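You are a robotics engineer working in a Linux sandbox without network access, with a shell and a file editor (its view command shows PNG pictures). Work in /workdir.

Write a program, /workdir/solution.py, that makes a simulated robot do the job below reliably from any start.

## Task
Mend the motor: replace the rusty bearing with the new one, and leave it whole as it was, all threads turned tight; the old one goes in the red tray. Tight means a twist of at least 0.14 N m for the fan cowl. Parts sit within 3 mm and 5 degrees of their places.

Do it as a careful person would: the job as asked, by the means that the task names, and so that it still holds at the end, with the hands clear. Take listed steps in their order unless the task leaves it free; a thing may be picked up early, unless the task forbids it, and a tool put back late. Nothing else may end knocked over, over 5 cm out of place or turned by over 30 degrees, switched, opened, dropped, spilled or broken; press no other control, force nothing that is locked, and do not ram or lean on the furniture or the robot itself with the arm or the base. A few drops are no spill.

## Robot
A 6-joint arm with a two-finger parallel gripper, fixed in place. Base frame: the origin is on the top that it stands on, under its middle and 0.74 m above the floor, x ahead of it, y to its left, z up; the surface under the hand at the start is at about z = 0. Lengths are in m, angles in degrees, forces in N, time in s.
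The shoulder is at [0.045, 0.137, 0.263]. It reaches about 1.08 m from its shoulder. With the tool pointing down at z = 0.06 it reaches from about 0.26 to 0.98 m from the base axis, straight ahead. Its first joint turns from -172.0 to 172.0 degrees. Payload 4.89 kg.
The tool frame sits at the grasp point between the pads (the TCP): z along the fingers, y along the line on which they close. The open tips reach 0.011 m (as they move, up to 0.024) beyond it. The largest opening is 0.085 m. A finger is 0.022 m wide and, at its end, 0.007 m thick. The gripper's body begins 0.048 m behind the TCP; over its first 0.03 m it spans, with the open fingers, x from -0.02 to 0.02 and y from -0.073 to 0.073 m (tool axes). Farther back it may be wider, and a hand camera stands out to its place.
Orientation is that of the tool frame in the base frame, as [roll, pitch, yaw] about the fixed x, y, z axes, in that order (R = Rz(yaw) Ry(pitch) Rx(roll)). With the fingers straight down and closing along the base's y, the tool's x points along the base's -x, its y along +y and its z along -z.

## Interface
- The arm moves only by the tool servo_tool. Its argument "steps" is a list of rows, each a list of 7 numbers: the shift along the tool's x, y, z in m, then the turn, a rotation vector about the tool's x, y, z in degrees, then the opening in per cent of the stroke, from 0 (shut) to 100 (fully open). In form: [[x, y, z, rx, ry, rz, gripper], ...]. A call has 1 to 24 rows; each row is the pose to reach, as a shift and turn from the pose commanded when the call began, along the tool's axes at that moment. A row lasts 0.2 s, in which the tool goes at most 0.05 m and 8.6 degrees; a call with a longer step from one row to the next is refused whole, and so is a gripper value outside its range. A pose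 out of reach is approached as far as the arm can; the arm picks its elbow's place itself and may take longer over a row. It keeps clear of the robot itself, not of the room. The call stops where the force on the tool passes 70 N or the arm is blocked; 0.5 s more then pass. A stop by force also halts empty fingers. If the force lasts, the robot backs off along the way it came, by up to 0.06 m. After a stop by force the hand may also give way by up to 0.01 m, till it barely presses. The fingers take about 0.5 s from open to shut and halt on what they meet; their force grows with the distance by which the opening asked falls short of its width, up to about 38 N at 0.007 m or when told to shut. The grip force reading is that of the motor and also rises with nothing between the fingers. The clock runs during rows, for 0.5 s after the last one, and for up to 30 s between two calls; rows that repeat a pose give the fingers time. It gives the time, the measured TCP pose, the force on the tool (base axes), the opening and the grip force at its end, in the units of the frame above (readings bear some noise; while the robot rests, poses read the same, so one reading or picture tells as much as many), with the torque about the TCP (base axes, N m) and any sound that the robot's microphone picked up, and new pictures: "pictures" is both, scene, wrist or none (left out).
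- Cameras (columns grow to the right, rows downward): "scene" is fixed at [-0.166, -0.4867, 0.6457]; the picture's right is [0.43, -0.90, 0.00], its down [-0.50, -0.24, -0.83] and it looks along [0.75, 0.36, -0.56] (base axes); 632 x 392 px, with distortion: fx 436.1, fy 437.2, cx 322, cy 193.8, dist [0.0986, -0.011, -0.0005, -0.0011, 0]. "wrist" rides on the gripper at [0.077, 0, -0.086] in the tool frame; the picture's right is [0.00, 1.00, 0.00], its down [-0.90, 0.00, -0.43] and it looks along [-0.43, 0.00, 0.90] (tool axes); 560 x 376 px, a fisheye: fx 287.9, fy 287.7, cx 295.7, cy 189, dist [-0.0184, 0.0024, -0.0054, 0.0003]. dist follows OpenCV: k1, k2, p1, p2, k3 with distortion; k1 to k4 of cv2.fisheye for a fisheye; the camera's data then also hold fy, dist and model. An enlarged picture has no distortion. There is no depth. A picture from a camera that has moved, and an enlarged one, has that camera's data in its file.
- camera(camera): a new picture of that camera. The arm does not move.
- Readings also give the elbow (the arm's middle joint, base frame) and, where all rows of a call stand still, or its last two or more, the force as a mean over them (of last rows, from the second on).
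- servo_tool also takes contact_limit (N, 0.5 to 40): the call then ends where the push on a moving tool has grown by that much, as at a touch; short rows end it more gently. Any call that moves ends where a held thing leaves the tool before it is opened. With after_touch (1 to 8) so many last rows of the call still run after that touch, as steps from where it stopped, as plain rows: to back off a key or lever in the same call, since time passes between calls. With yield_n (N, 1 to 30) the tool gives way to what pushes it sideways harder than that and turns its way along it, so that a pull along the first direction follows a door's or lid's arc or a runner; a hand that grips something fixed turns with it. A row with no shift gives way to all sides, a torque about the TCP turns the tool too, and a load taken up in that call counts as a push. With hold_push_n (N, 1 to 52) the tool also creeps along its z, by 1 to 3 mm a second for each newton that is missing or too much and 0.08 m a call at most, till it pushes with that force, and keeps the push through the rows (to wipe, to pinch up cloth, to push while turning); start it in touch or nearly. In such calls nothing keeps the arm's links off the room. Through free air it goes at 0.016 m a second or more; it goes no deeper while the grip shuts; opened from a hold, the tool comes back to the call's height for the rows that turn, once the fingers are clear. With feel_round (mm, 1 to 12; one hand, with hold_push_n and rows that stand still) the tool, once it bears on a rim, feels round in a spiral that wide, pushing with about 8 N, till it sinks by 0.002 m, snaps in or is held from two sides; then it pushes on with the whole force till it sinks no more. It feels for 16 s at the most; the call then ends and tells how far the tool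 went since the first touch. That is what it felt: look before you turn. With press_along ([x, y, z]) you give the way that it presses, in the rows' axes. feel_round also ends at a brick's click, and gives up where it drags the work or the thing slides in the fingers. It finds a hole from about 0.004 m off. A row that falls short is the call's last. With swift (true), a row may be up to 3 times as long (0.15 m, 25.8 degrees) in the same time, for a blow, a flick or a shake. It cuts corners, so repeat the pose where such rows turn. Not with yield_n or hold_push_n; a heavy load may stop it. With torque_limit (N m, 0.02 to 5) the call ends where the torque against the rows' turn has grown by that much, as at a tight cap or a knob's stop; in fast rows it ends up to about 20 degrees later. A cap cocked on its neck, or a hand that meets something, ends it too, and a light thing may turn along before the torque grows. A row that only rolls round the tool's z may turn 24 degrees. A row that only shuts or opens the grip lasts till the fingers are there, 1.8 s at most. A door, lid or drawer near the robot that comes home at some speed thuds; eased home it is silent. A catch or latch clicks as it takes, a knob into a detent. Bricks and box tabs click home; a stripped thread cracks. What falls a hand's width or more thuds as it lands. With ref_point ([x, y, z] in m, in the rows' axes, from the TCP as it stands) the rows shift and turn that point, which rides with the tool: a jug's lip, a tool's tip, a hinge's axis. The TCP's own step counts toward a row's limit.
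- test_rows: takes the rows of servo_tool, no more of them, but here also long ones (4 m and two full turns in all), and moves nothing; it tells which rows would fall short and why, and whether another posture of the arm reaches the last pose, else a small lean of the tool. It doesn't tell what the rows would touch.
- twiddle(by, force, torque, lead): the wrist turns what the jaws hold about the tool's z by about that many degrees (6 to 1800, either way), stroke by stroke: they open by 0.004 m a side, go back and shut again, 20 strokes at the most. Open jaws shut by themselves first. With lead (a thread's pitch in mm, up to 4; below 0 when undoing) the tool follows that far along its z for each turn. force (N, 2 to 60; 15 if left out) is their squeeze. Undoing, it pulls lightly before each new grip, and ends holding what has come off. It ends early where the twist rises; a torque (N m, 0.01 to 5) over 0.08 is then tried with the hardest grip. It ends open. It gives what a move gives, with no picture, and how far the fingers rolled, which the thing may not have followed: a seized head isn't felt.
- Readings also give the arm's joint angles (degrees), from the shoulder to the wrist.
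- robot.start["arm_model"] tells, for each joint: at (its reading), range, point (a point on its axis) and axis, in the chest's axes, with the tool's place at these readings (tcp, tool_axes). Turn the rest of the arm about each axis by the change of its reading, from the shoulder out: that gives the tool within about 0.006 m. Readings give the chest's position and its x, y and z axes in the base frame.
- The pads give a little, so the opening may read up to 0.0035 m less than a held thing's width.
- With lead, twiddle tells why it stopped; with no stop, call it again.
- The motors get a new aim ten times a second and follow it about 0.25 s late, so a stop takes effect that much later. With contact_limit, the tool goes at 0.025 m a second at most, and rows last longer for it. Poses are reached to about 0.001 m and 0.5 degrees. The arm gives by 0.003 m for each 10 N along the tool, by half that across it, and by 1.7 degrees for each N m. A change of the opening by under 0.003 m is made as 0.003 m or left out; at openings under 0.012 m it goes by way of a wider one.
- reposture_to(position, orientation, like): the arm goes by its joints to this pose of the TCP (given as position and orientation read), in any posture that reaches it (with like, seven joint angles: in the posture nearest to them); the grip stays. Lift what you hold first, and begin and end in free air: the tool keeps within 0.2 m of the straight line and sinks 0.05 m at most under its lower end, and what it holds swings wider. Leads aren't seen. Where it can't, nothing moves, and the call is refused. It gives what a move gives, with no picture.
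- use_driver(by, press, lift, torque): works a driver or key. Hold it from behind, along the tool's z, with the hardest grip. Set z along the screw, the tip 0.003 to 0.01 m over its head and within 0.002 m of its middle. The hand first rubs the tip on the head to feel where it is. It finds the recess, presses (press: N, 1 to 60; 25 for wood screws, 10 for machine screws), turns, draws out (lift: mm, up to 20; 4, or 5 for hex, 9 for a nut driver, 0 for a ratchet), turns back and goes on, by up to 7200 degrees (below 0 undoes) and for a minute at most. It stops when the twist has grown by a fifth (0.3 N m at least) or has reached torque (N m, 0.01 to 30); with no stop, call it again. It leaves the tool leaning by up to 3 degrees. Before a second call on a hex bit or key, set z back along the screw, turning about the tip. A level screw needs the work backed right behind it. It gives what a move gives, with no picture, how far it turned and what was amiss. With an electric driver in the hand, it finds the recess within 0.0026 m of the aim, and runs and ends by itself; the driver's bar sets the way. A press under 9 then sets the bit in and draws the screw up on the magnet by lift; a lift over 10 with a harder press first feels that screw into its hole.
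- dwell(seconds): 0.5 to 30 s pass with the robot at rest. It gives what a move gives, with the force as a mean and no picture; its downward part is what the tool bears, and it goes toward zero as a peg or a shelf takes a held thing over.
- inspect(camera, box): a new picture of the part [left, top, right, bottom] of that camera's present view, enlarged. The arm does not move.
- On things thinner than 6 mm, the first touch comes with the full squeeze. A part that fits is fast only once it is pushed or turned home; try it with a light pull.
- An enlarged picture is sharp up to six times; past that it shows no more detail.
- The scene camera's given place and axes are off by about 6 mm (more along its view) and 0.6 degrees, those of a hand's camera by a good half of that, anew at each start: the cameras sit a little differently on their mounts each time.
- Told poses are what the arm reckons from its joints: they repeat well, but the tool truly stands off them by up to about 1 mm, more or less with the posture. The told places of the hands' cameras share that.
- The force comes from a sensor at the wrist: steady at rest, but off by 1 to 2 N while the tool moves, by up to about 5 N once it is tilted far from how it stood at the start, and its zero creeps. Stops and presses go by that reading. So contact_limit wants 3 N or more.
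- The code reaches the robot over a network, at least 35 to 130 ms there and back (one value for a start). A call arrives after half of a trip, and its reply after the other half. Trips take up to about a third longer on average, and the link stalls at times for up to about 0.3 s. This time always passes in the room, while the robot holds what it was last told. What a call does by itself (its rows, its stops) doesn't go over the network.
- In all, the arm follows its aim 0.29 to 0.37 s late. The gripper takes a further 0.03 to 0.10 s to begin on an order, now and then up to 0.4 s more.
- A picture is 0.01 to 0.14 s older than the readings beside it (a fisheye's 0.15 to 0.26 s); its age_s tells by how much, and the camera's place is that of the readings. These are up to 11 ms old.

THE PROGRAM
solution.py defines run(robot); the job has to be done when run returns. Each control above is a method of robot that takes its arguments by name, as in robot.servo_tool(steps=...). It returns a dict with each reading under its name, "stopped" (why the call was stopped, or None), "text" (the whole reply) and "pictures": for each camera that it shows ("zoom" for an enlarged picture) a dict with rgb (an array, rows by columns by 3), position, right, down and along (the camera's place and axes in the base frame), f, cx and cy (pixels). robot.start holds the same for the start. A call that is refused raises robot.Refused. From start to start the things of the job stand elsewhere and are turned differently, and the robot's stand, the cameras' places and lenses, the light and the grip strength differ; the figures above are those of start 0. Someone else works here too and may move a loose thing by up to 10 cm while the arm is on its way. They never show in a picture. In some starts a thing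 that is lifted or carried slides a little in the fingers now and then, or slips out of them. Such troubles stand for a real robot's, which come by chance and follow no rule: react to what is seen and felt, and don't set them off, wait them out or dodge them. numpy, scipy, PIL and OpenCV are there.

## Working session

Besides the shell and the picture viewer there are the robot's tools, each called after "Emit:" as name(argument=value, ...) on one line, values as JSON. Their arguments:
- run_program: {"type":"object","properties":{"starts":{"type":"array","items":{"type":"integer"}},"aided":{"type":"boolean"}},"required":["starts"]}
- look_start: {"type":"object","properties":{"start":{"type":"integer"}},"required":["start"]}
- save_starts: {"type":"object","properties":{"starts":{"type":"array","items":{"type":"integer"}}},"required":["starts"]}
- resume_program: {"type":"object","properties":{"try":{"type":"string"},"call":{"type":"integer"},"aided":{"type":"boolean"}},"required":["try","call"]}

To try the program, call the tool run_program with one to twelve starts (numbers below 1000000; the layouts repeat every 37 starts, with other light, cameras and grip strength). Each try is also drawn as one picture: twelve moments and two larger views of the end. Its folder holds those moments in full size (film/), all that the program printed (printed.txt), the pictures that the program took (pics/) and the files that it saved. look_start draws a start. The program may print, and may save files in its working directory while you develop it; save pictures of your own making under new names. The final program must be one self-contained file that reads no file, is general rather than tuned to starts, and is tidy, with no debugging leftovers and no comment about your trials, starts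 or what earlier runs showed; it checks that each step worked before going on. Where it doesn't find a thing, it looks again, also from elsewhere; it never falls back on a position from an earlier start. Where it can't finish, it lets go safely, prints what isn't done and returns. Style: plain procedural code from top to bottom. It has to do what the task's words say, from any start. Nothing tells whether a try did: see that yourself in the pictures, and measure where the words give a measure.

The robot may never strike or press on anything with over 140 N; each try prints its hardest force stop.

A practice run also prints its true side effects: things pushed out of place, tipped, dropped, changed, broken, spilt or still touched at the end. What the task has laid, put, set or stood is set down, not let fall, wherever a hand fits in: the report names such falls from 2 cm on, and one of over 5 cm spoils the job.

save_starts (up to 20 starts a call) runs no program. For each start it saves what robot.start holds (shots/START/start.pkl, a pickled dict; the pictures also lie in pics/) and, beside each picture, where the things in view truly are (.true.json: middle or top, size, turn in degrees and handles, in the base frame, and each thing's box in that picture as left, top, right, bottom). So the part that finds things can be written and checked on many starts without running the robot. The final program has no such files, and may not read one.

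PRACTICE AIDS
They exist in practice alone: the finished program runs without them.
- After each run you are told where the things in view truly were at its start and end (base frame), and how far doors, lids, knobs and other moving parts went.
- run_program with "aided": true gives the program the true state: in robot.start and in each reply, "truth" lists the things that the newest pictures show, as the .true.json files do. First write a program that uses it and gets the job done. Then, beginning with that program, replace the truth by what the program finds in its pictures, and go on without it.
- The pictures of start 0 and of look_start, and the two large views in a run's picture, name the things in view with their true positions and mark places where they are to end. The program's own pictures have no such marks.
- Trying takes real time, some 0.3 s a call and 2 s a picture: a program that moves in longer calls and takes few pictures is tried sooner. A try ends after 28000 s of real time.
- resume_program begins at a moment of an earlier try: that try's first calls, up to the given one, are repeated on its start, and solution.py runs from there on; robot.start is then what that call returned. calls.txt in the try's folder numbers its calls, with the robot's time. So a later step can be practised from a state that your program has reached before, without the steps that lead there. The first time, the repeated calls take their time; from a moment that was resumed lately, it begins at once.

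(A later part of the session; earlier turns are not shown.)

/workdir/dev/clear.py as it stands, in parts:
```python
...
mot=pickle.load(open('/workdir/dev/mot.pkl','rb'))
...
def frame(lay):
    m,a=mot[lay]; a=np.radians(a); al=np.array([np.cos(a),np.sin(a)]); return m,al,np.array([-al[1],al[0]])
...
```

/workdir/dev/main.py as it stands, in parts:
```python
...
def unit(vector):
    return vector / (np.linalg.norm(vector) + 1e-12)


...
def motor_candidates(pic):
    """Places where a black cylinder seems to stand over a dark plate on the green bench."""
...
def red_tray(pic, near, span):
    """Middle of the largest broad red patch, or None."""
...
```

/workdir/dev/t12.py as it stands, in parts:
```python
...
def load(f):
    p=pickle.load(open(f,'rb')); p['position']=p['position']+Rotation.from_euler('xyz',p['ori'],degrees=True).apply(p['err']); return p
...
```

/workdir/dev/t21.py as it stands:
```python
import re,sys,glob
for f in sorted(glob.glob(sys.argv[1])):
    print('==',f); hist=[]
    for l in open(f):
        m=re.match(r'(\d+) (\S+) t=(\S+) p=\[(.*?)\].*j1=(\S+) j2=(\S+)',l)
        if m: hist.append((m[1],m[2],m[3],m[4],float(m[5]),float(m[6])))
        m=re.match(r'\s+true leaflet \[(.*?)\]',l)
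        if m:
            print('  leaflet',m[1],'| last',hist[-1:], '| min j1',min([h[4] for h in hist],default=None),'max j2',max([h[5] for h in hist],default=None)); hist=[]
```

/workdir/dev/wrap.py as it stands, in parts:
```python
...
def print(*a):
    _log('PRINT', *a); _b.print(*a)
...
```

```bash
cd /workdir/dev; cat > t33.py <<'EOF'
import sys,pickle,glob,numpy as np
sys.path.insert(0,'.')
import main as M, clear as C
rows=[]
for d in sorted(glob.glob('/workdir/shots/*'),key=lambda d:int(d.split('/')[-1])):
    k=int(d.split('/')[-1]); s=pickle.load(open(d+'/start.pkl','rb')); lay=k%37
    if lay not in C.mot: continue
    m,al,bk=C.frame(lay); true=(m-M.BASE_AXIS)@bk+0.44
    if true>0.33: rows.append((k,lay,true,None)); continue
    sc=s['pictures']['scene']; g=M.motor_candidates(sc)[0]; tr=M.red_tray(sc,g,0.35)
    along=M.unit(g-tr); front=np.array([along[1],-along[0]])
    est=(M.BASE_AXIS-g)@front+0.44
    ang=np.degrees(np.arctan2(al[0]*along[1]-al[1]*along[0],al@along))
    behind=(g-np.array(s['position'][:2]))@front>0.44
    print(k,lay,'true',round(true,3),'est',round(est,3),'ang',round(ang,1),'behind',behind,'j1',s['joint angles'][0],'m',m.round(3),'dm',(g-m).round(3),flush=True)
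EOF
python t33.py; python - <<'EOF'
import sys; sys.path.insert(0,'/workdir/dev')
import clear as C, numpy as np
for l in sorted(C.mot):
    m,al,bk=C.frame(l); print(l,m.round(3),round(C.mot[l][1],1),'sign',round((m-[0.06,0])@bk+0.44,3),'along',round((m-[0.06,0])@al,3))
EOF
```

```text
0 0 true 0.275 est 0.225 ang 7.4 behind False j1 6.4 m [ 0.55  -0.165] dm [0.025 0.015]
1 1 true 0.225 est 0.18 ang 6.4 behind False j1 -59.0 m [ 0.55  -0.215] dm [0.01 0.01]
2 2 true 0.325 est 0.265 ang 7.0 behind False j1 -52.4 m [ 0.55  -0.115] dm [0.005 0.   ]
3 3 true 0.225 est 0.191 ang 6.7 behind False j1 -31.5 m [ 0.45  -0.215] dm [0.   0.01]
4 4 true 0.234 est 0.315 ang 7.5 behind False j1 -79.1 m [ 0.266 -0.601] dm [-0.001 -0.004]
5 5 true 0.225 est 0.165 ang 7.0 behind True j1 31.5 m [ 0.5   -0.215] dm [-0.01 -0.01]
8 8 true 0.225 est 0.174 ang 8.8 behind False j1 -47.0 m [ 0.45  -0.215] dm [-0.01   0.005]
9 9 true 0.275 est 0.21 ang 5.9 behind False j1 -17.7 m [ 0.6   -0.165] dm [ 0.01 -0.01]
10 10 true 0.275 est 0.213 ang 7.3 behind False j1 8.2 m [ 0.6   -0.165] dm [-0.005  0.005]
12 12 true 0.325 est 0.278 ang 3.8 behind False j1 -31.6 m [ 0.55  -0.115] dm [ 0.    -0.015]
13 13 true 0.225 est 0.168 ang 9.2 behind False j1 -80.3 m [ 0.5   -0.215] dm [-0.005  0.01 ]
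14 14 true 0.282 est 0.232 ang 8.8 behind False j1 -94.9 m [ 0.272 -0.435] dm [0.003 0.02 ]
17 17 true 0.275 est 0.208 ang 6.1 behind False j1 -84.3 m [ 0.55  -0.165] dm [ 0.005 -0.015]
27 27 true 0.235 est 0.283 ang 5.4 behind True j1 -121.7 m [ 0.265 -0.6  ] dm [ 0.01  -0.005]
32 32 true 0.225 est 0.176 ang 7.0 behind False j1 -19.1 m [ 0.55  -0.215] dm [0.01 0.01]
33 33 true 0.177 est 0.117 ang 7.1 behind True j1 27.6 m [ 0.551 -0.263] dm [-0.006 -0.002]
35 35 true 0.275 est 0.23 ang 6.9 behind False j1 -32.4 m [ 0.5   -0.165] dm [-0.015  0.005]
37 0 true 0.275 est 0.213 ang 9.3 behind False j1 -77.7 m [ 0.55  -0.165] dm [0.    0.015]
38 1 true 0.225 est 0.178 ang 5.2 behind False j1 -7.5 m [ 0.55  -0.215] dm [-0.02  -0.005]
39 2 true 0.325 est 0.28 ang 6.0 behind False j1 -26.2 m [ 0.55  -0.115] dm [-0.005  0.005]
40 3 true 0.225 est 0.176 ang 6.7 behind False j1 -6.1 m [ 0.45  -0.215] dm [-0.005 -0.005]
41 4 true 0.234 est 0.311 ang 7.4 behind False j1 -42.8 m [ 0.266 -0.601] dm [-0.001  0.021]
42 5 true 0.225 est 0.185 ang 6.1 behind True j1 31.6 m [ 0.5   -0.215] dm [-0.005  0.005]
45 8 true 0.225 est 0.181 ang 6.5 behind False j1 -11.9 m [ 0.45  -0.215] dm [0.015 0.   ]
46 9 true 0.275 est 0.231 ang 6.2 behind False j1 0.0 m [ 0.6   -0.165] dm [0.01  0.015]
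47 10 true 0.275 est 0.208 ang 6.2 behind False j1 7.3 m [ 0.6   -0.165] dm [ 0.005 -0.01 ]
49 12 true 0.325 est 0.274 ang 7.3 behind False j1 8.4 m [ 0.55  -0.115] dm [0.   0.01]
50 13 true 0.225 est 0.199 ang 7.1 behind False j1 -81.6 m [ 0.5   -0.215] dm [-0.015  0.025]
51 14 true 0.282 est 0.239 ang 5.5 behind False j1 -120.9 m [ 0.272 -0.435] dm [-0.012  0.01 ]
54 17 true 0.275 est 0.227 ang 5.9 behind False j1 -48.6 m [ 0.55  -0.165] dm [-0.02  0.  ]
63 26 true 0.284 est 0.383 ang 9.2 behind False j1 -112.0 m [ 0.216 -0.55 ] dm [-0.006 -0.015]
64 27 true 0.235 est 0.337 ang 8.4 behind False j1 -49.2 m [ 0.265 -0.6  ] dm [-0.01  -0.015]
69 32 true 0.225 est 0.182 ang 5.6 behind False j1 -26.1 m [ 0.55  -0.215] dm [0.005 0.005]
70 33 true 0.177 est 0.136 ang 3.4 behind True j1 27.6 m [ 0.551 -0.263] dm [ 0.004 -0.012]
72 35 true 0.275 est 0.247 ang 5.8 behind False j1 7.5 m [ 0.5   -0.165] dm [-0.01   0.015]
100 26 true 0.284 est 0.343 ang 6.5 behind False j1 -49.6 m [ 0.216 -0.55 ] dm [0.004 0.   ]
101 27 true 0.235 est 0.315 ang 7.0 behind False j1 -113.9 m [ 0.265 -0.6  ] dm [-0.005  0.   ]
106 32 true 0.225 est 0.167 ang 5.9 behind False j1 -30.2 m [ 0.55  -0.215] dm [-0.01 -0.01]
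107 33 true 0.177 est 0.125 ang 6.3 behind True j1 27.6 m [ 0.551 -0.263] dm [0.029 0.003]
109 35 true 0.275 est 0.247 ang 6.3 behind False j1 -6.6 m [ 0.5   -0.165] dm [0.005 0.02 ]
137 26 true 0.284 est 0.379 ang 9.4 behind False j1 -109.9 m [ 0.216 -0.55 ] dm [-0.006  0.015]
138 27 true 0.235 est 0.309 ang 6.1 behind False j1 -47.9 m [ 0.265 -0.6  ] dm [-0.01  0.01]
144 33 true 0.177 est 0.125 ang 6.5 behind True j1 27.6 m [ 0.551 -0.263] dm [0.009 0.003]
174 26 true 0.284 est 0.357 ang 7.0 behind False j1 -9.8 m [ 0.216 -0.55 ] dm [-0.006  0.01 ]
175 27 true 0.235 est 0.29 ang 5.7 behind False j1 -42.4 m [ 0.265 -0.6  ] dm [0.005 0.01 ]
181 33 true 0.177 est 0.142 ang 5.1 behind True j1 27.6 m [ 0.551 -0.263] dm [0.009 0.008]
189 4 true 0.234 est 0.291 ang 5.7 behind False j1 -49.9 m [ 0.266 -0.601] dm [0.004 0.001]
211 26 true 0.284 est 0.368 ang 8.1 behind False j1 -75.0 m [ 0.216 -0.55 ] dm [-0.006  0.01 ]
212 27 true 0.235 est 0.289 ang 5.1 behind False j1 -75.5 m [ 0.265 -0.6  ] dm [ 0.    -0.005]
218 33 true 0.177 est 0.114 ang 7.6 behind True j1 27.6 m [ 0.551 -0.263] dm [-0.011 -0.002]
226 4 true 0.234 est 0.291 ang 5.2 behind False j1 -60.1 m [ 0.266 -0.601] dm [-0.001 -0.009]
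248 26 true 0.284 est 0.38 ang 9.0 behind False j1 -42.9 m [ 0.216 -0.55 ] dm [-0.011  0.015]
249 27 true 0.235 est 0.322 ang 7.0 behind False j1 -56.2 m [ 0.265 -0.6  ] dm [-0.015  0.02 ]
255 33 true 0.177 est 0.118 ang 9.7 behind True j1 27.6 m [ 0.551 -0.263] dm [-0.011  0.018]
263 4 true 0.234 est 0.312 ang 7.4 behind False j1 -85.2 m [ 0.266 -0.601] dm [-0.001  0.011]
286 27 true 0.235 est 0.312 ang 6.4 behind False j1 -104.7 m [ 0.265 -0.6  ] dm [-0.01  0.01]
292 33 true 0.177 est 0.124 ang 6.7 behind True j1 27.5 m [ 0.551 -0.263] dm [0.004 0.003]
300 4 true 0.234 est 0.342 ang 8.0 behind False j1 -111.1 m [ 0.266 -0.601] dm [-0.021 -0.009]
323 27 true 0.235 est 0.302 ang 5.7 behind False j1 -66.5 m [ 0.265 -0.6  ] dm [-0.005 -0.015]
329 33 true 0.177 est 0.126 ang 8.4 behind True j1 27.7 m [ 0.551 -0.263] dm [-0.001  0.018]
366 33 true 0.177 est 0.115 ang 6.1 behind True j1 27.6 m [ 0.551 -0.263] dm [-0.001 -0.012]
403 33 true 0.177 est 0.127 ang 7.8 behind True j1 27.6 m [ 0.551 -0.263] dm [-0.011  0.013]
440 33 true 0.177 est 0.112 ang 8.5 behind True j1 27.6 m [ 0.551 -0.263] dm [-0.011  0.003]
1000 1 true 0.225 est 0.166 ang 6.5 behind False j1 -90.6 m [ 0.55  -0.215] dm [ 0.    -0.005]
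1001 2 true 0.325 est 0.268 ang 7.3 behind False j1 -41.6 m [ 0.55  -0.115] dm [0.    0.005]
1002 3 true 0.225 est 0.174 ang 7.2 behind False j1 -2.7 m [ 0.45  -0.215] dm [-0.005 -0.005]
1003 4 true 0.234 est 0.312 ang 6.2 behind False j1 -110.2 m [ 0.266 -0.601] dm [-0.011 -0.004]
1004 5 true 0.225 est 0.174 ang 6.0 behind True j1 31.5 m [ 0.5   -0.215] dm [ 0.01  -0.005]
1007 8 true 0.225 est 0.184 ang 6.9 behind False j1 -54.1 m [ 0.45  -0.215] dm [0.01  0.005]
1008 9 true 0.275 est 0.191 ang 8.2 behind False j1 6.1 m [ 0.6   -0.165] dm [-0.01 -0.01]
1009 10 true 0.275 est 0.22 ang 6.5 behind False j1 0.6 m [ 0.6   -0.165] dm [0.    0.005]
1011 12 true 0.325 est 0.262 ang 6.7 behind False j1 -65.2 m [ 0.55  -0.115] dm [ 0.01  -0.005]
1012 13 true 0.225 est 0.168 ang 8.2 behind False j1 -64.7 m [ 0.5   -0.215] dm [0.01  0.005]
1013 14 true 0.282 est 0.22 ang 8.1 behind False j1 -113.7 m [ 0.272 -0.435] dm [ 0.008 -0.005]
1016 17 true 0.275 est 0.223 ang 4.9 behind False j1 -71.4 m [ 0.55  -0.165] dm [ 0.01 -0.01]
1019 20 true 0.325 est 0.276 ang 8.0 behind False j1 -30.2 m [ 0.55  -0.115] dm [0.01 0.02]
1021 22 true 0.275 est 0.222 ang 7.1 behind False j1 9.3 m [ 0.5   -0.165] dm [0. 0.]
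1022 23 true 0.225 est 0.202 ang 5.1 behind False j1 -31.9 m [ 0.45  -0.215] dm [-0.005  0.01 ]
1024 25 true 0.282 est 0.228 ang 8.5 behind False j1 -92.3 m [ 0.272 -0.435] dm [0.013 0.005]
1025 26 true 0.284 est 0.397 ang 9.3 behind False j1 -45.2 m [ 0.216 -0.55 ] dm [-0.026  0.025]
1026 27 true 0.235 est 0.295 ang 5.6 behind False j1 -63.7 m [ 0.265 -0.6  ] dm [ 0.   -0.01]
1027 28 true 0.325 est 0.261 ang 10.5 behind False j1 4.0 m [ 0.55  -0.115] dm [-0.02  0.02]
1028 29 true 0.275 est 0.227 ang 5.0 behind False j1 -8.5 m [ 0.6   -0.165] dm [0.015 0.   ]
1029 30 true 0.275 est 0.223 ang 3.9 behind False j1 7.1 m [ 0.6   -0.165] dm [ 0.005 -0.015]
1030 31 true 0.225 est 0.179 ang 6.1 behind False j1 -81.8 m [ 0.5   -0.215] dm [0. 0.]
1036 0 true 0.275 est 0.227 ang 5.6 behind False j1 -6.0 m [ 0.55  -0.165] dm [0.01 0.  ]
1037 1 true 0.225 est 0.169 ang 6.8 behind False j1 -13.2 m [ 0.55  -0.215] dm [0. 0.]
1038 2 true 0.325 est 0.268 ang 6.0 behind False j1 -51.7 m [ 0.55  -0.115] dm [ 0.015 -0.005]
1039 3 true 0.225 est 0.183 ang 6.4 behind False j1 -23.1 m [ 0.45  -0.215] dm [0. 0.]
1040 4 true 0.234 est 0.318 ang 6.2 behind False j1 -114.2 m [ 0.266 -0.601] dm [-0.016 -0.024]
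1041 5 true 0.225 est 0.176 ang 6.5 behind True j1 31.5 m [ 0.5   -0.215] dm [0.005 0.   ]
1044 8 true 0.225 est 0.175 ang 6.1 behind False j1 0.1 m [ 0.45  -0.215] dm [ 0.   -0.01]
1045 9 true 0.275 est 0.223 ang 5.5 behind False j1 -68.2 m [ 0.6   -0.165] dm [0.01 0.  ]
1046 10 true 0.275 est 0.229 ang 4.3 behind False j1 -11.0 m [ 0.6   -0.165] dm [ 0.01  -0.005]
1048 12 true 0.325 est 0.26 ang 10.0 behind False j1 -42.2 m [ 0.55  -0.115] dm [0.005 0.02 ]
1049 13 true 0.225 est 0.189 ang 6.4 behind False j1 -86.2 m [ 0.5   -0.215] dm [-0.02  0.01]
1050 14 true 0.282 est 0.244 ang 4.7 behind False j1 -89.7 m [ 0.272 -0.435] dm [-0.002  0.   ]
1053 17 true 0.275 est 0.193 ang 8.6 behind False j1 -44.5 m [ 0.55  -0.165] dm [ 0.005 -0.01 ]
1056 20 true 0.325 est 0.278 ang 5.5 behind False j1 -80.3 m [ 0.55  -0.115] dm [0.01 0.  ]
1058 22 true 0.275 est 0.199 ang 6.8 behind False j1 -20.8 m [ 0.5   -0.165] dm [ 0.    -0.025]
1059 23 true 0.225 est 0.187 ang 7.5 behind False j1 -54.5 m [ 0.45  -0.215] dm [-0.005  0.01 ]
1061 25 true 0.282 est 0.231 ang 6.4 behind False j1 -106.9 m [ 0.272 -0.435] dm [-0.002  0.   ]
1062 26 true 0.284 est 0.361 ang 6.7 behind False j1 -110.1 m [ 0.216 -0.55 ] dm [-0.011 -0.005]
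1063 27 true 0.235 est 0.317 ang 8.1 behind False j1 -7.9 m [ 0.265 -0.6  ] dm [0.005 0.   ]
1064 28 true 0.325 est 0.28 ang 7.9 behind False j1 -16.2 m [ 0.55  -0.115] dm [-0.01  0.02]
1114 4 true 0.234 est 0.314 ang 7.5 behind False j1 -46.6 m [ 0.266 -0.601] dm [-0.001  0.011]
1124 14 true 0.282 est 0.252 ang 4.6 behind False j1 -97.0 m [ 0.272 -0.435] dm [-0.002  0.01 ]
1135 25 true 0.282 est 0.233 ang 7.9 behind False j1 -73.1 m [ 0.272 -0.435] dm [-0.007  0.02 ]
1136 26 true 0.284 est 0.362 ang 6.9 behind False j1 -9.9 m [ 0.216 -0.55 ] dm [-0.011 -0.005]
1137 27 true 0.235 est 0.33 ang 6.8 behind False j1 -78.9 m [ 0.265 -0.6  ] dm [-0.025  0.02 ]
1151 4 true 0.234 est 0.33 ang 7.2 behind False j1 -68.3 m [ 0.266 -0.601] dm [-0.021  0.021]
1161 14 true 0.282 est 0.217 ang 6.8 behind False j1 -52.3 m [ 0.272 -0.435] dm [-0.007 -0.01 ]
1172 25 true 0.282 est 0.23 ang 8.9 behind False j1 -78.3 m [ 0.272 -0.435] dm [0.008 0.015]
1173 26 true 0.284 est 0.363 ang 7.8 behind False j1 -104.4 m [ 0.216 -0.55 ] dm [-0.001 -0.015]
1174 27 true 0.235 est 0.314 ang 6.6 behind False j1 -51.6 m [ 0.265 -0.6  ] dm [-0.01   0.005]
1188 4 true 0.234 est 0.313 ang 7.7 behind False j1 -70.7 m [ 0.266 -0.601] dm [0.004 0.001]
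1198 14 true 0.282 est 0.235 ang 5.5 behind False j1 -83.0 m [ 0.272 -0.435] dm [-0.007  0.   ]
1209 25 true 0.282 est 0.242 ang 5.9 behind False j1 -76.9 m [ 0.272 -0.435] dm [0.003 0.005]
1210 26 true 0.284 est 0.365 ang 6.8 behind False j1 -97.8 m [ 0.216 -0.55 ] dm [-0.016  0.005]
1211 27 true 0.235 est 0.313 ang 7.7 behind False j1 -73.2 m [ 0.265 -0.6  ] dm [0.005 0.   ]
1225 4 true 0.234 est 0.301 ang 6.5 behind False j1 -70.3 m [ 0.266 -0.601] dm [ 0.004 -0.009]
1247 26 true 0.284 est 0.374 ang 8.0 behind False j1 -95.5 m [ 0.216 -0.55 ] dm [-0.011 -0.005]
1248 27 true 0.235 est 0.297 ang 6.1 behind False j1 -85.0 m [ 0.265 -0.6  ] dm [ 0.005 -0.015]
1262 4 true 0.234 est 0.308 ang 6.5 behind False j1 -7.4 m [ 0.266 -0.601] dm [-0.006  0.006]
1284 26 true 0.284 est 0.359 ang 7.4 behind False j1 -100.4 m [ 0.216 -0.55 ] dm [-0.001 -0.015]
1285 27 true 0.235 est 0.309 ang 7.3 behind False j1 -74.5 m [ 0.265 -0.6  ] dm [ 0.005 -0.015]
1299 4 true 0.234 est 0.301 ang 6.2 behind False j1 -40.5 m [ 0.266 -0.601] dm [-0.001  0.006]
1321 26 true 0.284 est 0.375 ang 6.9 behind False j1 -115.0 m [ 0.216 -0.55 ] dm [-0.026  0.015]
1322 27 true 0.235 est 0.314 ang 6.3 behind False j1 -56.2 m [ 0.265 -0.6  ] dm [-0.01 -0.02]
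1336 4 true 0.234 est 0.276 ang 4.8 behind False j1 -96.6 m [ 0.266 -0.601] dm [0.009 0.006]
1358 26 true 0.284 est 0.378 ang 7.5 behind False j1 -95.2 m [ 0.216 -0.55 ] dm [-0.021  0.   ]
1359 27 true 0.235 est 0.273 ang 4.5 behind False j1 -53.8 m [ 0.265 -0.6  ] dm [ 0.01 -0.01]
1373 4 true 0.234 est 0.307 ang 5.9 behind False j1 -77.1 m [ 0.266 -0.601] dm [-0.011  0.006]
1396 27 true 0.235 est 0.306 ang 7.6 behind False j1 -107.2 m [ 0.265 -0.6  ] dm [0.01 0.  ]
1410 4 true 0.234 est 0.34 ang 7.8 behind False j1 -76.7 m [ 0.266 -0.601] dm [-0.021 -0.014]
1433 27 true 0.235 est 0.298 ang 5.4 behind False j1 -44.5 m [ 0.265 -0.6  ] dm [-0.005 -0.01 ]
1447 4 true 0.234 est 0.299 ang 6.6 behind False j1 -67.8 m [ 0.266 -0.601] dm [0.004 0.016]
1470 27 true 0.235 est 0.306 ang 6.8 behind False j1 -110.1 m [ 0.265 -0.6  ] dm [0.    0.015]
1484 4 true 0.234 est 0.312 ang 6.8 behind False j1 -114.7 m [ 0.266 -0.601] dm [-0.006  0.001]
1507 27 true 0.235 est 0.308 ang 6.3 behind False j1 -41.4 m [ 0.265 -0.6  ] dm [-0.005  0.   ]
1521 4 true 0.234 est 0.372 ang 9.0 behind False j1 -111.5 m [ 0.266 -0.601] dm [-0.041 -0.004]
1544 27 true 0.235 est 0.284 ang 5.9 behind False j1 -105.0 m [ 0.265 -0.6  ] dm [ 0.015 -0.015]
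1558 4 true 0.234 est 0.302 ang 6.2 behind False j1 -7.4 m [ 0.266 -0.601] dm [-0.001 -0.009]
1581 27 true 0.235 est 0.302 ang 6.3 behind False j1 -51.7 m [ 0.265 -0.6  ] dm [ 0.    -0.005]
1595 4 true 0.234 est 0.309 ang 7.2 behind False j1 -95.3 m [ 0.266 -0.601] dm [ 0.004 -0.009]
1618 27 true 0.235 est 0.313 ang 7.3 behind False j1 -104.4 m [ 0.265 -0.6  ] dm [0. 0.]
1632 4 true 0.234 est 0.318 ang 6.3 behind False j1 -57.0 m [ 0.266 -0.601] dm [-0.016 -0.014]
1655 27 true 0.235 est 0.325 ang 6.6 behind False j1 -7.9 m [ 0.265 -0.6  ] dm [-0.02  0.  ]
1669 4 true 0.234 est 0.325 ang 8.7 behind False j1 -79.1 m [ 0.266 -0.601] dm [ 0.004 -0.014]
1692 27 true 0.235 est 0.32 ang 6.7 behind False j1 -49.9 m [ 0.265 -0.6  ] dm [-0.015  0.01 ]
1706 4 true 0.234 est 0.329 ang 7.7 behind False j1 -110.3 m [ 0.266 -0.601] dm [-0.011 -0.014]
1729 27 true 0.235 est 0.291 ang 5.4 behind False j1 -102.6 m [ 0.265 -0.6  ] dm [0.    0.015]
1743 4 true 0.234 est 0.281 ang 5.2 behind False j1 -54.1 m [ 0.266 -0.601] dm [0.009 0.001]
1766 27 true 0.235 est 0.3 ang 6.4 behind False j1 -47.0 m [ 0.265 -0.6  ] dm [ 0.005 -0.015]
1780 4 true 0.234 est 0.305 ang 6.2 behind False j1 -103.2 m [ 0.266 -0.601] dm [-0.006  0.011]
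1803 27 true 0.235 est 0.324 ang 7.1 behind False j1 -59.8 m [ 0.265 -0.6  ] dm [-0.015  0.015]
1817 4 true 0.234 est 0.3 ang 5.9 behind False j1 -103.7 m [ 0.266 -0.601] dm [-0.001 -0.014]
1840 27 true 0.235 est 0.295 ang 6.4 behind False j1 -113.9 m [ 0.265 -0.6  ] dm [0.005 0.025]
0 [ 0.55  -0.165] 0.0 sign 0.275 along 0.49
1 [ 0.55  -0.215] 0.0 sign 0.225 along 0.49
2 [ 0.55  -0.115] 0.0 sign 0.325 along 0.49
3 [ 0.45  -0.215] 0.0 sign 0.225 along 0.39
4 [ 0.266 -0.601] 90.0 sign 0.234 along -0.601
5 [ 0.5   -0.215] 0.0 sign 0.225 along 0.44
6 [ 0.343 -0.435] -45.0 sign 0.333 along 0.508
7 [ 0.165 -0.6  ] 90.0 sign 0.335 along -0.6
8 [ 0.45  -0.215] 0.0 sign 0.225 along 0.39
9 [ 0.6   -0.165] 0.0 sign 0.275 along 0.54
10 [ 0.6   -0.165] 0.0 sign 0.275 along 0.54
11 [ 0.55  -0.285] -180.0 sign 0.725 along -0.49
12 [ 0.55  -0.115] 0.0 sign 0.325 along 0.49
13 [ 0.5   -0.215] 0.0 sign 0.225 along 0.44
14 [ 0.272 -0.435] -45.0 sign 0.282 along 0.457
15 [ 0.55  -0.285] -180.0 sign 0.725 along -0.49
16 [ 0.55  -0.285] -180.0 sign 0.725 along -0.49
17 [ 0.55  -0.165] 0.0 sign 0.275 along 0.49
18 [ 0.343 -0.435] -45.0 sign 0.333 along 0.508
19 [ 0.6   -0.065] 0.0 sign 0.375 along 0.54
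20 [ 0.55  -0.115] 0.0 sign 0.325 along 0.49
21 [ 0.6   -0.235] -180.0 sign 0.675 along -0.54
22 [ 0.5   -0.165] 0.0 sign 0.275 along 0.44
23 [ 0.45  -0.215] 0.0 sign 0.225 along 0.39
24 [ 0.343 -0.435] -45.0 sign 0.333 along 0.508
25 [ 0.272 -0.435] -45.0 sign 0.282 along 0.457
26 [ 0.216 -0.55 ] 90.0 sign 0.284 along -0.55
27 [ 0.265 -0.6  ] 90.0 sign 0.235 along -0.6
28 [ 0.55  -0.115] 0.0 sign 0.325 along 0.49
29 [ 0.6   -0.165] 0.0 sign 0.275 along 0.54
30 [ 0.6   -0.165] 0.0 sign 0.275 along 0.54
31 [ 0.5   -0.215] 0.0 sign 0.225 along 0.44
32 [ 0.55  -0.215] 0.0 sign 0.225 along 0.49
33 [ 0.551 -0.263] 0.0 sign 0.177 along 0.491
34 [ 0.55  -0.285] -180.0 sign 0.725 along -0.49
35 [ 0.5   -0.165] 0.0 sign 0.275 along 0.44
36 [ 0.55  -0.285] -180.0 sign 0.725 along -0.49
```

```bash
cd /workdir; python dev/t21.py 'runs/065_start190/log.txt' | cut -c1-230; python dev/t21.py 'runs/065_start59/log.txt' | cut -c1-230;  python dev/t21.py 'runs/065_start114/log.txt' | cut -c1-230; grep -n "set_down\|scrap" runs/065_start190/log.txt | cut -c1-220 | head -40
```

```text
== runs/065_start190/log.txt
  leaflet 0.443, 0.038, 0.133 | last [('18', 'find_motor>approach>feel_way', '70.7', '0.4699, -0.2092, 0.3589', -44.1, -5.9)] | min j1 -44.1 max j2 21.1
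  leaflet 0.458, 0.035, 0.133 | last [('66', 'take>look_on_motor>go_over', '226.2', '0.5007, -0.215, 0.21', -41.8, 7.6)] | min j1 -51.9 max j2 48.1
  leaflet 0.461, 0.036, 0.133 | last [('117', 'take>look_on_motor>go_over', '337.9', '0.5007, -0.2145, 0.2099', -41.7, 7.6)] | min j1 -51.9 max j2 61.8
== runs/065_start59/log.txt
  leaflet 0.413, 0.059, 0.133 | last [] | min j1 None max j2 None
  leaflet 0.431, 0.051, 0.133 | last [('3', 'find_motor>approach>feel_way', '8.7', '0.4855, -0.1497, 0.3597', -36.7, -7.1)] | min j1 -36.7 max j2 4.6
  leaflet 0.433, 0.051, 0.133 | last [('37', 'take>unscrew', '134.2', '0.5004, -0.1644, 0.1375', -37.3, 13.0)] | min j1 -37.5 max j2 44.4
  leaflet 0.45, 0.046, 0.133 | last [('40', 'free_spot>hover>go_over', '142.1', '0.5635, -0.3439, 0.2098', -47.1, 22.2)] | min j1 -47.1 max j2 22.2
  leaflet 0.453, 0.047, 0.133 | last [('67', 'park>set_down>go_over', '197.4', '0.5796, -0.3599, 0.0535', -47.0, 38.6)] | min j1 -47.1 max j2 45.3
  leaflet 0.456, 0.048, 0.133 | last [('98', 'take>look_on_motor>go_over', '260.7', '0.5012, -0.1643, 0.2104', -36.8, 5.2)] | min j1 -47.1 max j2 51.4
== runs/065_start114/log.txt
  leaflet 0.409, 0.007, 0.133 | last [] | min j1 None max j2 None
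  leaflet 0.417, -0.009, 0.133 | last [('3', 'find_motor>approach>feel_way', '18.4', '0.4446, -0.2301, 0.3598', -48.3, -7.5)] | min j1 -48.3 max j2 9.6
  leaflet 0.417, -0.011, 0.133 | last [('31', 'search_bench>look_around>go_over', '73.9', '0.563, -0.3448, 0.0727', -47.0, 34.5)] | min j1 -48.4 max j2 34.5
  leaflet 0.418, -0.019, 0.133 | last [('47', 'free_spot>hover>go_over', '161.3', '0.4998, -0.4194, 0.2103', -56.5, 21.9)] | min j1 -56.5 max j2 34.5
  leaflet 0.419, -0.027, 0.133 | last [('57', 'take>look_on_motor>go_over', '184.5', '0.4497, -0.2147, 0.2097', -46.4, 1.5)] | min j1 -56.3 max j2 44.6
77:58 park>set_down>go_over t=205.7 p=[0.6513, -0.4096, 0.2097] o=[179.8, 0.0, -82.9] F=[0.0, 0.0, -0.8] Mz=0.01 w=0.056 j6=-142.5 j1=-45.4 j2=35.7 
79:59 park>set_down>go_over t=212.4 p=[0.6509, -0.4098, 0.0701] o=[179.8, 0.0, -82.9] F=[0.1, 0.2, -0.2] Mz=0.01 w=0.056 j6=-142.5 j1=-45.4 j2=45.6 
81:60 park>set_down>lower t=216.4 p=[0.651, -0.4099, 0.0417] o=[179.9, 0.0, -82.9] F=[-0.2, -0.3, 0.7] Mz=0.01 w=0.056 j6=-142.5 j1=-45.5 j2=48.1 stopped in row 17: the force on the tool changed by as much as was asked; 
83:61 set_down>release>open_to t=217.9 p=[0.651, -0.4099, 0.0417] o=[179.8, 0.0, -82.9] F=[0.2, -0.6, 0.2] Mz=0.01 w=0.0717 j6=-142.5 j1=-45.5 j2=48.1 
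84:62 set_down>release>rise t=219.8 p=[0.6507, -0.4101, 0.116] o=[179.8, 0.0, -82.9] F=[0.0, -0.2, -0.3] Mz=-0.01 w=0.0717 j6=-142.5 j1=-45.5 j2=41.9 
113:83 park>set_down>go_over t=255.7 p=[0.5579, -0.4157, 0.2098] o=[-180.0, 0.1, 106.2] F=[-0.1, 0.6, 0.2] Mz=0.01 w=0.0454 j6=22.0 j1=-51.8 j2=26.8 
115:84 park>set_down>go_over t=259.4 p=[0.5594, -0.417, 0.2094] o=[-179.8, 0.1, 5.1] F=[-0.4, 0.1, -0.4] Mz=0.02 w=0.0454 j6=123.2 j1=-51.8 j2=27.2 
116:85 park>set_down>go_over t=266.8 p=[0.5591, -0.4173, 0.0535] o=[-179.9, 0.1, 5.1] F=[0.0, 0.6, -0.6] Mz=0.01 w=0.0454 j6=123.1 j1=-51.8 j2=40.3 
118:86 park>set_down>lower t=271.0 p=[0.5591, -0.4172, 0.0236] o=[-179.9, 0.1, 5.1] F=[0.1, 0.2, 0.4] Mz=0.02 w=0.0454 j6=123.1 j1=-51.8 j2=43.4 stopped in row 18: the force on the tool changed by as much as was asked; t
120:87 set_down>release>open_to t=272.5 p=[0.5591, -0.4171, 0.0235] o=[-179.9, 0.1, 5.1] F=[0.0, 0.5, 0.2] Mz=0.03 w=0.0614 j6=123.1 j1=-51.8 j2=43.4 
121:88 set_down>release>rise t=274.2 p=[0.559, -0.4169, 0.0735] o=[-179.9, 0.1, 5.1] F=[0.0, 0.4, -0.6] Mz=0.0 w=0.0614 j6=123.1 j1=-51.8 j2=38.3 
150:109 park>set_down>go_over t=316.0 p=[0.7785, -0.4015, 0.2096] o=[180.0, -0.2, -83.2] F=[-0.4, 0.2, -0.2] Mz=0.0 w=0.0496 j6=-135.3 j1=-38.5 j2=50.6 
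152:110 park>set_down>go_over t=323.3 p=[0.779, -0.4013, 0.0535] o=[180.0, -0.2, -83.2] F=[0.2, 0.5, -0.3] Mz=0.02 w=0.0496 j6=-135.3 j1=-38.5 j2=59.4 
154:111 park>set_down>lower t=327.5 p=[0.7787, -0.4016, 0.0231] o=[179.9, -0.2, -83.2] F=[-0.1, 0.4, 0.5] Mz=0.01 w=0.0496 j6=-135.3 j1=-38.5 j2=61.8 stopped in row 18: the force on the tool changed by as much as was ask
156:112 set_down>release>open_to t=329.0 p=[0.7787, -0.4015, 0.0231] o=[179.9, -0.2, -83.2] F=[0.0, 0.3, 0.6] Mz=0.01 w=0.0646 j6=-135.3 j1=-38.5 j2=61.8 
157:113 set_down>release>rise t=330.7 p=[0.7787, -0.4016, 0.083] o=[179.9, -0.2, -83.2] F=[-0.6, 0.8, -0.4] Mz=0.0 w=0.0646 j6=-135.3 j1=-38.5 j2=57.3 
188:134 scrap>find_tray>wrist_picture camera
189:135 scrap>go_over t=367.0 p=[0.3724, -0.18, 0.2103] o=[-179.9, -0.1, -152.1] F=[0.2, 0.5, -0.5] Mz=0.0 w=0.0294 j6=-79.6 j1=-51.7 j2=-11.5 
190:136 scrap>go_over t=369.5 p=[0.2567, -0.2404, 0.2096] o=[179.7, -32.3, -152.0] F=[0.3, 1.3, -1.7] Mz=0.1 w=0.0294 j6=-77.9 j1=-51.9 j2=-8.1 
192:137 scrap>go_over t=376.7 p=[0.2566, -0.2399, 0.0564] o=[179.7, -32.3, -152.0] F=[1.0, 1.4, -1.5] Mz=0.09 w=0.0294 j6=-77.9 j1=-51.9 j2=21.9 
194:138 scrap>lower t=380.4 p=[0.2567, -0.24, 0.0317] o=[179.7, -32.3, -152.0] F=[0.5, 0.9, -1.5] Mz=0.07 w=0.0294 j6=-78.0 j1=-51.9 j2=28.0 
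196:139 scrap>release>open_to t=381.9 p=[0.2567, -0.24, 0.0316] o=[179.7, -32.3, -152.0] F=[0.0, 0.7, -1.0] Mz=0.07 w=0.0448 j6=-78.0 j1=-51.9 j2=28.0 
198:140 scrap>release>rise t=383.5 p=[0.2565, -0.2399, 0.0687] o=[179.7, -32.3, -152.0] F=[0.3, 0.8, -1.4] Mz=0.06 w=0.0448 j6=-78.0 j1=-51.9 j2=19.0 
```

View /workdir/runs/066_start6110/film.png

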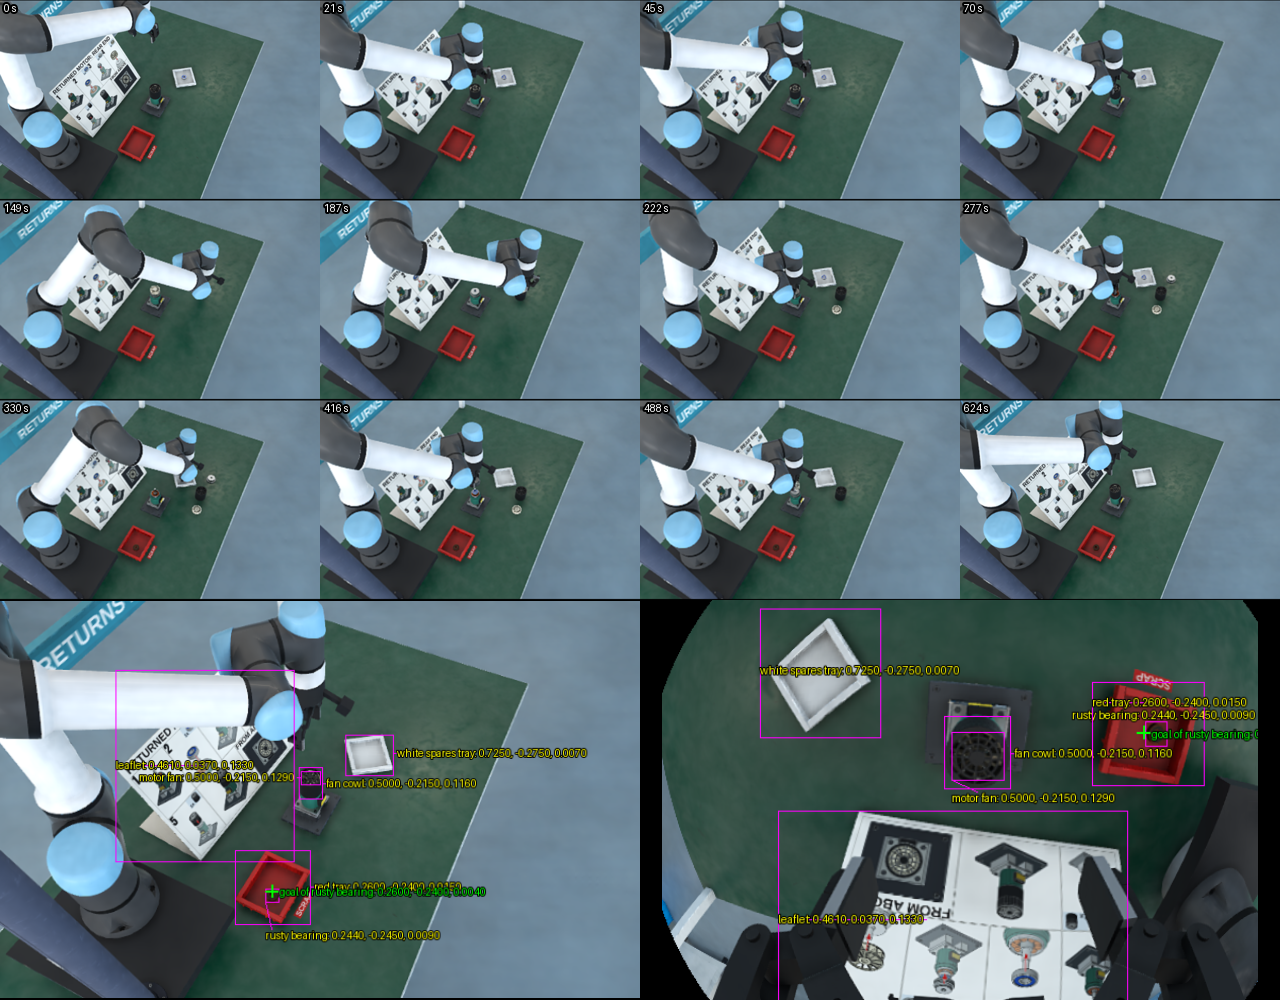

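```bash
cd /workdir/dev; cat t31.py; echo ----; cat t27.py
```

```text
import numpy as np, clear as C, main as M, glob, json
from scipy.spatial.transform import Rotation as R
q=C.ik(np.array([-58,-25,140,90,90,-75.]),np.array([0.3093,-0.1472,0.2115]),R.from_euler('xyz',[180,0,-163],degrees=True)); print('blocked pose',q.round(),C.gaps(q,3))
done=set()
for lay in sorted(C.mot):
    m,al,bk=C.frame(lay)
    if (tuple(m.round(2))) in done: continue
    done.add(tuple(m.round(2)))
    for limited in (0,1):
        if limited and (C.mot[lay][1]!=0): continue
        res=[]
        for shift in [(0,0)]+[tuple(p[:2]) for p in M.circle(0.1,8)]:
            tray=m-0.24*al-0.025*bk+shift
            if np.linalg.norm(tray-M.BASE_AXIS)<0.22 or np.dot(shift,bk)>0.08: continue
            M.bench.motor=m; M.bench.along=M.unit(0.24*al+0.025*bk); M.bench.front=np.array([M.bench.along[1],-M.bench.along[0]]); M.bench.tray=tray
            M.arm.least_angle=max(M.MAST_ANGLE,M.first_joint(m)-10) if limited else M.MAST_ANGLE; M.arm.held=None
            M.arm.place=np.array([*m,0.21]); M.arm.turn=M.working_turn(m); j1=M.first_joint(m)
            q=C.ik(np.array([j1,10,110,100,90,j1+180-M.arm.turn.as_euler('xyz',degrees=True)[2]]),M.arm.place,M.arm.turn)
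            way=[]
            def move(place=None,turn=None,**k):
                place=M.arm.place if place is None else np.array(place,float); turn=M.arm.turn if turn is None else turn
                way.append((place,turn)); M.arm.place,M.arm.turn=place,turn; return False
            M.move=move; M.measured_place=lambda:M.arm.place; M.measured_turn=lambda:M.arm.turn
            M.find_tray=lambda:M.hover(tray); M.in_tray=lambda p:M.hover(tray) or True; M.bench.seen={}
            M.scrap(M.OLD); M.go_over(m,0.21)
            first,worst,qs=C.follow(q,lay,way)
            if worst is None: res.append('REACH'); continue
            dm=min((np.hypot(np.maximum(np.hypot(*(P[:,:2]-m).T)-0.03,0),np.maximum(P[:,2]-0.144,0))-C.SR).min() for P in (C.fk(x,True) for x in qs))
            res.append(f"s{worst['sign'][0]:.3f} m{worst['mast'][0]:.2f} mo{dm:.3f} j{qs[:,0].min():.0f}")
        print(lay,m.round(2),limited,' | '.join(res))
----
import sys,importlib,numpy as np,clear as C
from scipy.spatial.transform import Rotation as R
M=importlib.import_module(sys.argv[1])
def plan(q,lay):
    m,al,bk=C.frame(lay); tray=m-0.24*al-0.025*bk
    p,T,_=C.fk(q); M.arm.place=p; M.arm.turn=R.from_matrix(T); M.arm.least_angle=M.MAST_ANGLE; M.arm.reading={'joint angles':list(q)}
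    M.bench.along=M.unit(m-tray); M.bench.front=np.array([M.bench.along[1],-M.bench.along[0]]); M.bench.motor=m
    way=[]
    def move(place=None,turn=None,**k):
        place=M.arm.place if place is None else np.array(place,float); turn=M.arm.turn if turn is None else turn
        way.append((place,turn)); M.arm.place,M.arm.turn=place,turn; return False
    M.move=move; M.approach(m); return way
def show(k,lay,q,lim):
    first,worst,qs=C.follow(q,lay,plan(q,lay)); p=C.fk(q)[0]; m,al,bk=C.frame(lay)
    tag=f'{k} lay {lay} yaw {C.mot[lay][1]} p {p.round(2)} b {(p[:2]-m)@bk:.2f} j {q[:2].round()}'
    if worst is None: print(tag,'REACH'); return -1
    bad=[f'{n}: {first[n][0]:.3f} -> {w[0]:.3f} {w[1]} leg {w[2]}' for n,w in worst.items() if w[0]<lim and (w[0]<first[n][0]-0.002 or len(sys.argv)>3)]
    if np.abs(qs[:,5]).max()>172: bad.append('j6')
    if bad: print(tag,bad)
    return len(bad)
if sys.argv[2]=='real':
    for k,lay,q in C.starts(): show(k,lay,q,0.025)
else:
    rng=np.random.default_rng(1); down=R.from_euler('xyz',[180,0,180],degrees=True); n=0; nb=0
    while n<int(sys.argv[2]):
        lay=rng.choice(sorted(C.mot)); az=rng.uniform(-115,50); r=rng.uniform(0.33,0.8)
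        p=np.array([0.06+r*np.cos(np.radians(az)),r*np.sin(np.radians(az)),rng.uniform(0.29,0.43)])
        m,al,bk=C.frame(lay)
        if (p[:2]-m)@bk<0.25 and az>-90: continue
        j1=M.first_joint(p); q=C.ik(np.array([j1,10,90,100,90,j1]),p,down)
        if q is None or q[2]<20 or min(v[0] for v in C.gaps(q,lay).values())<0.002: continue
        n+=1; nb+=show(n,lay,q,0.004)!=0
    print(nb,'of',n)
```

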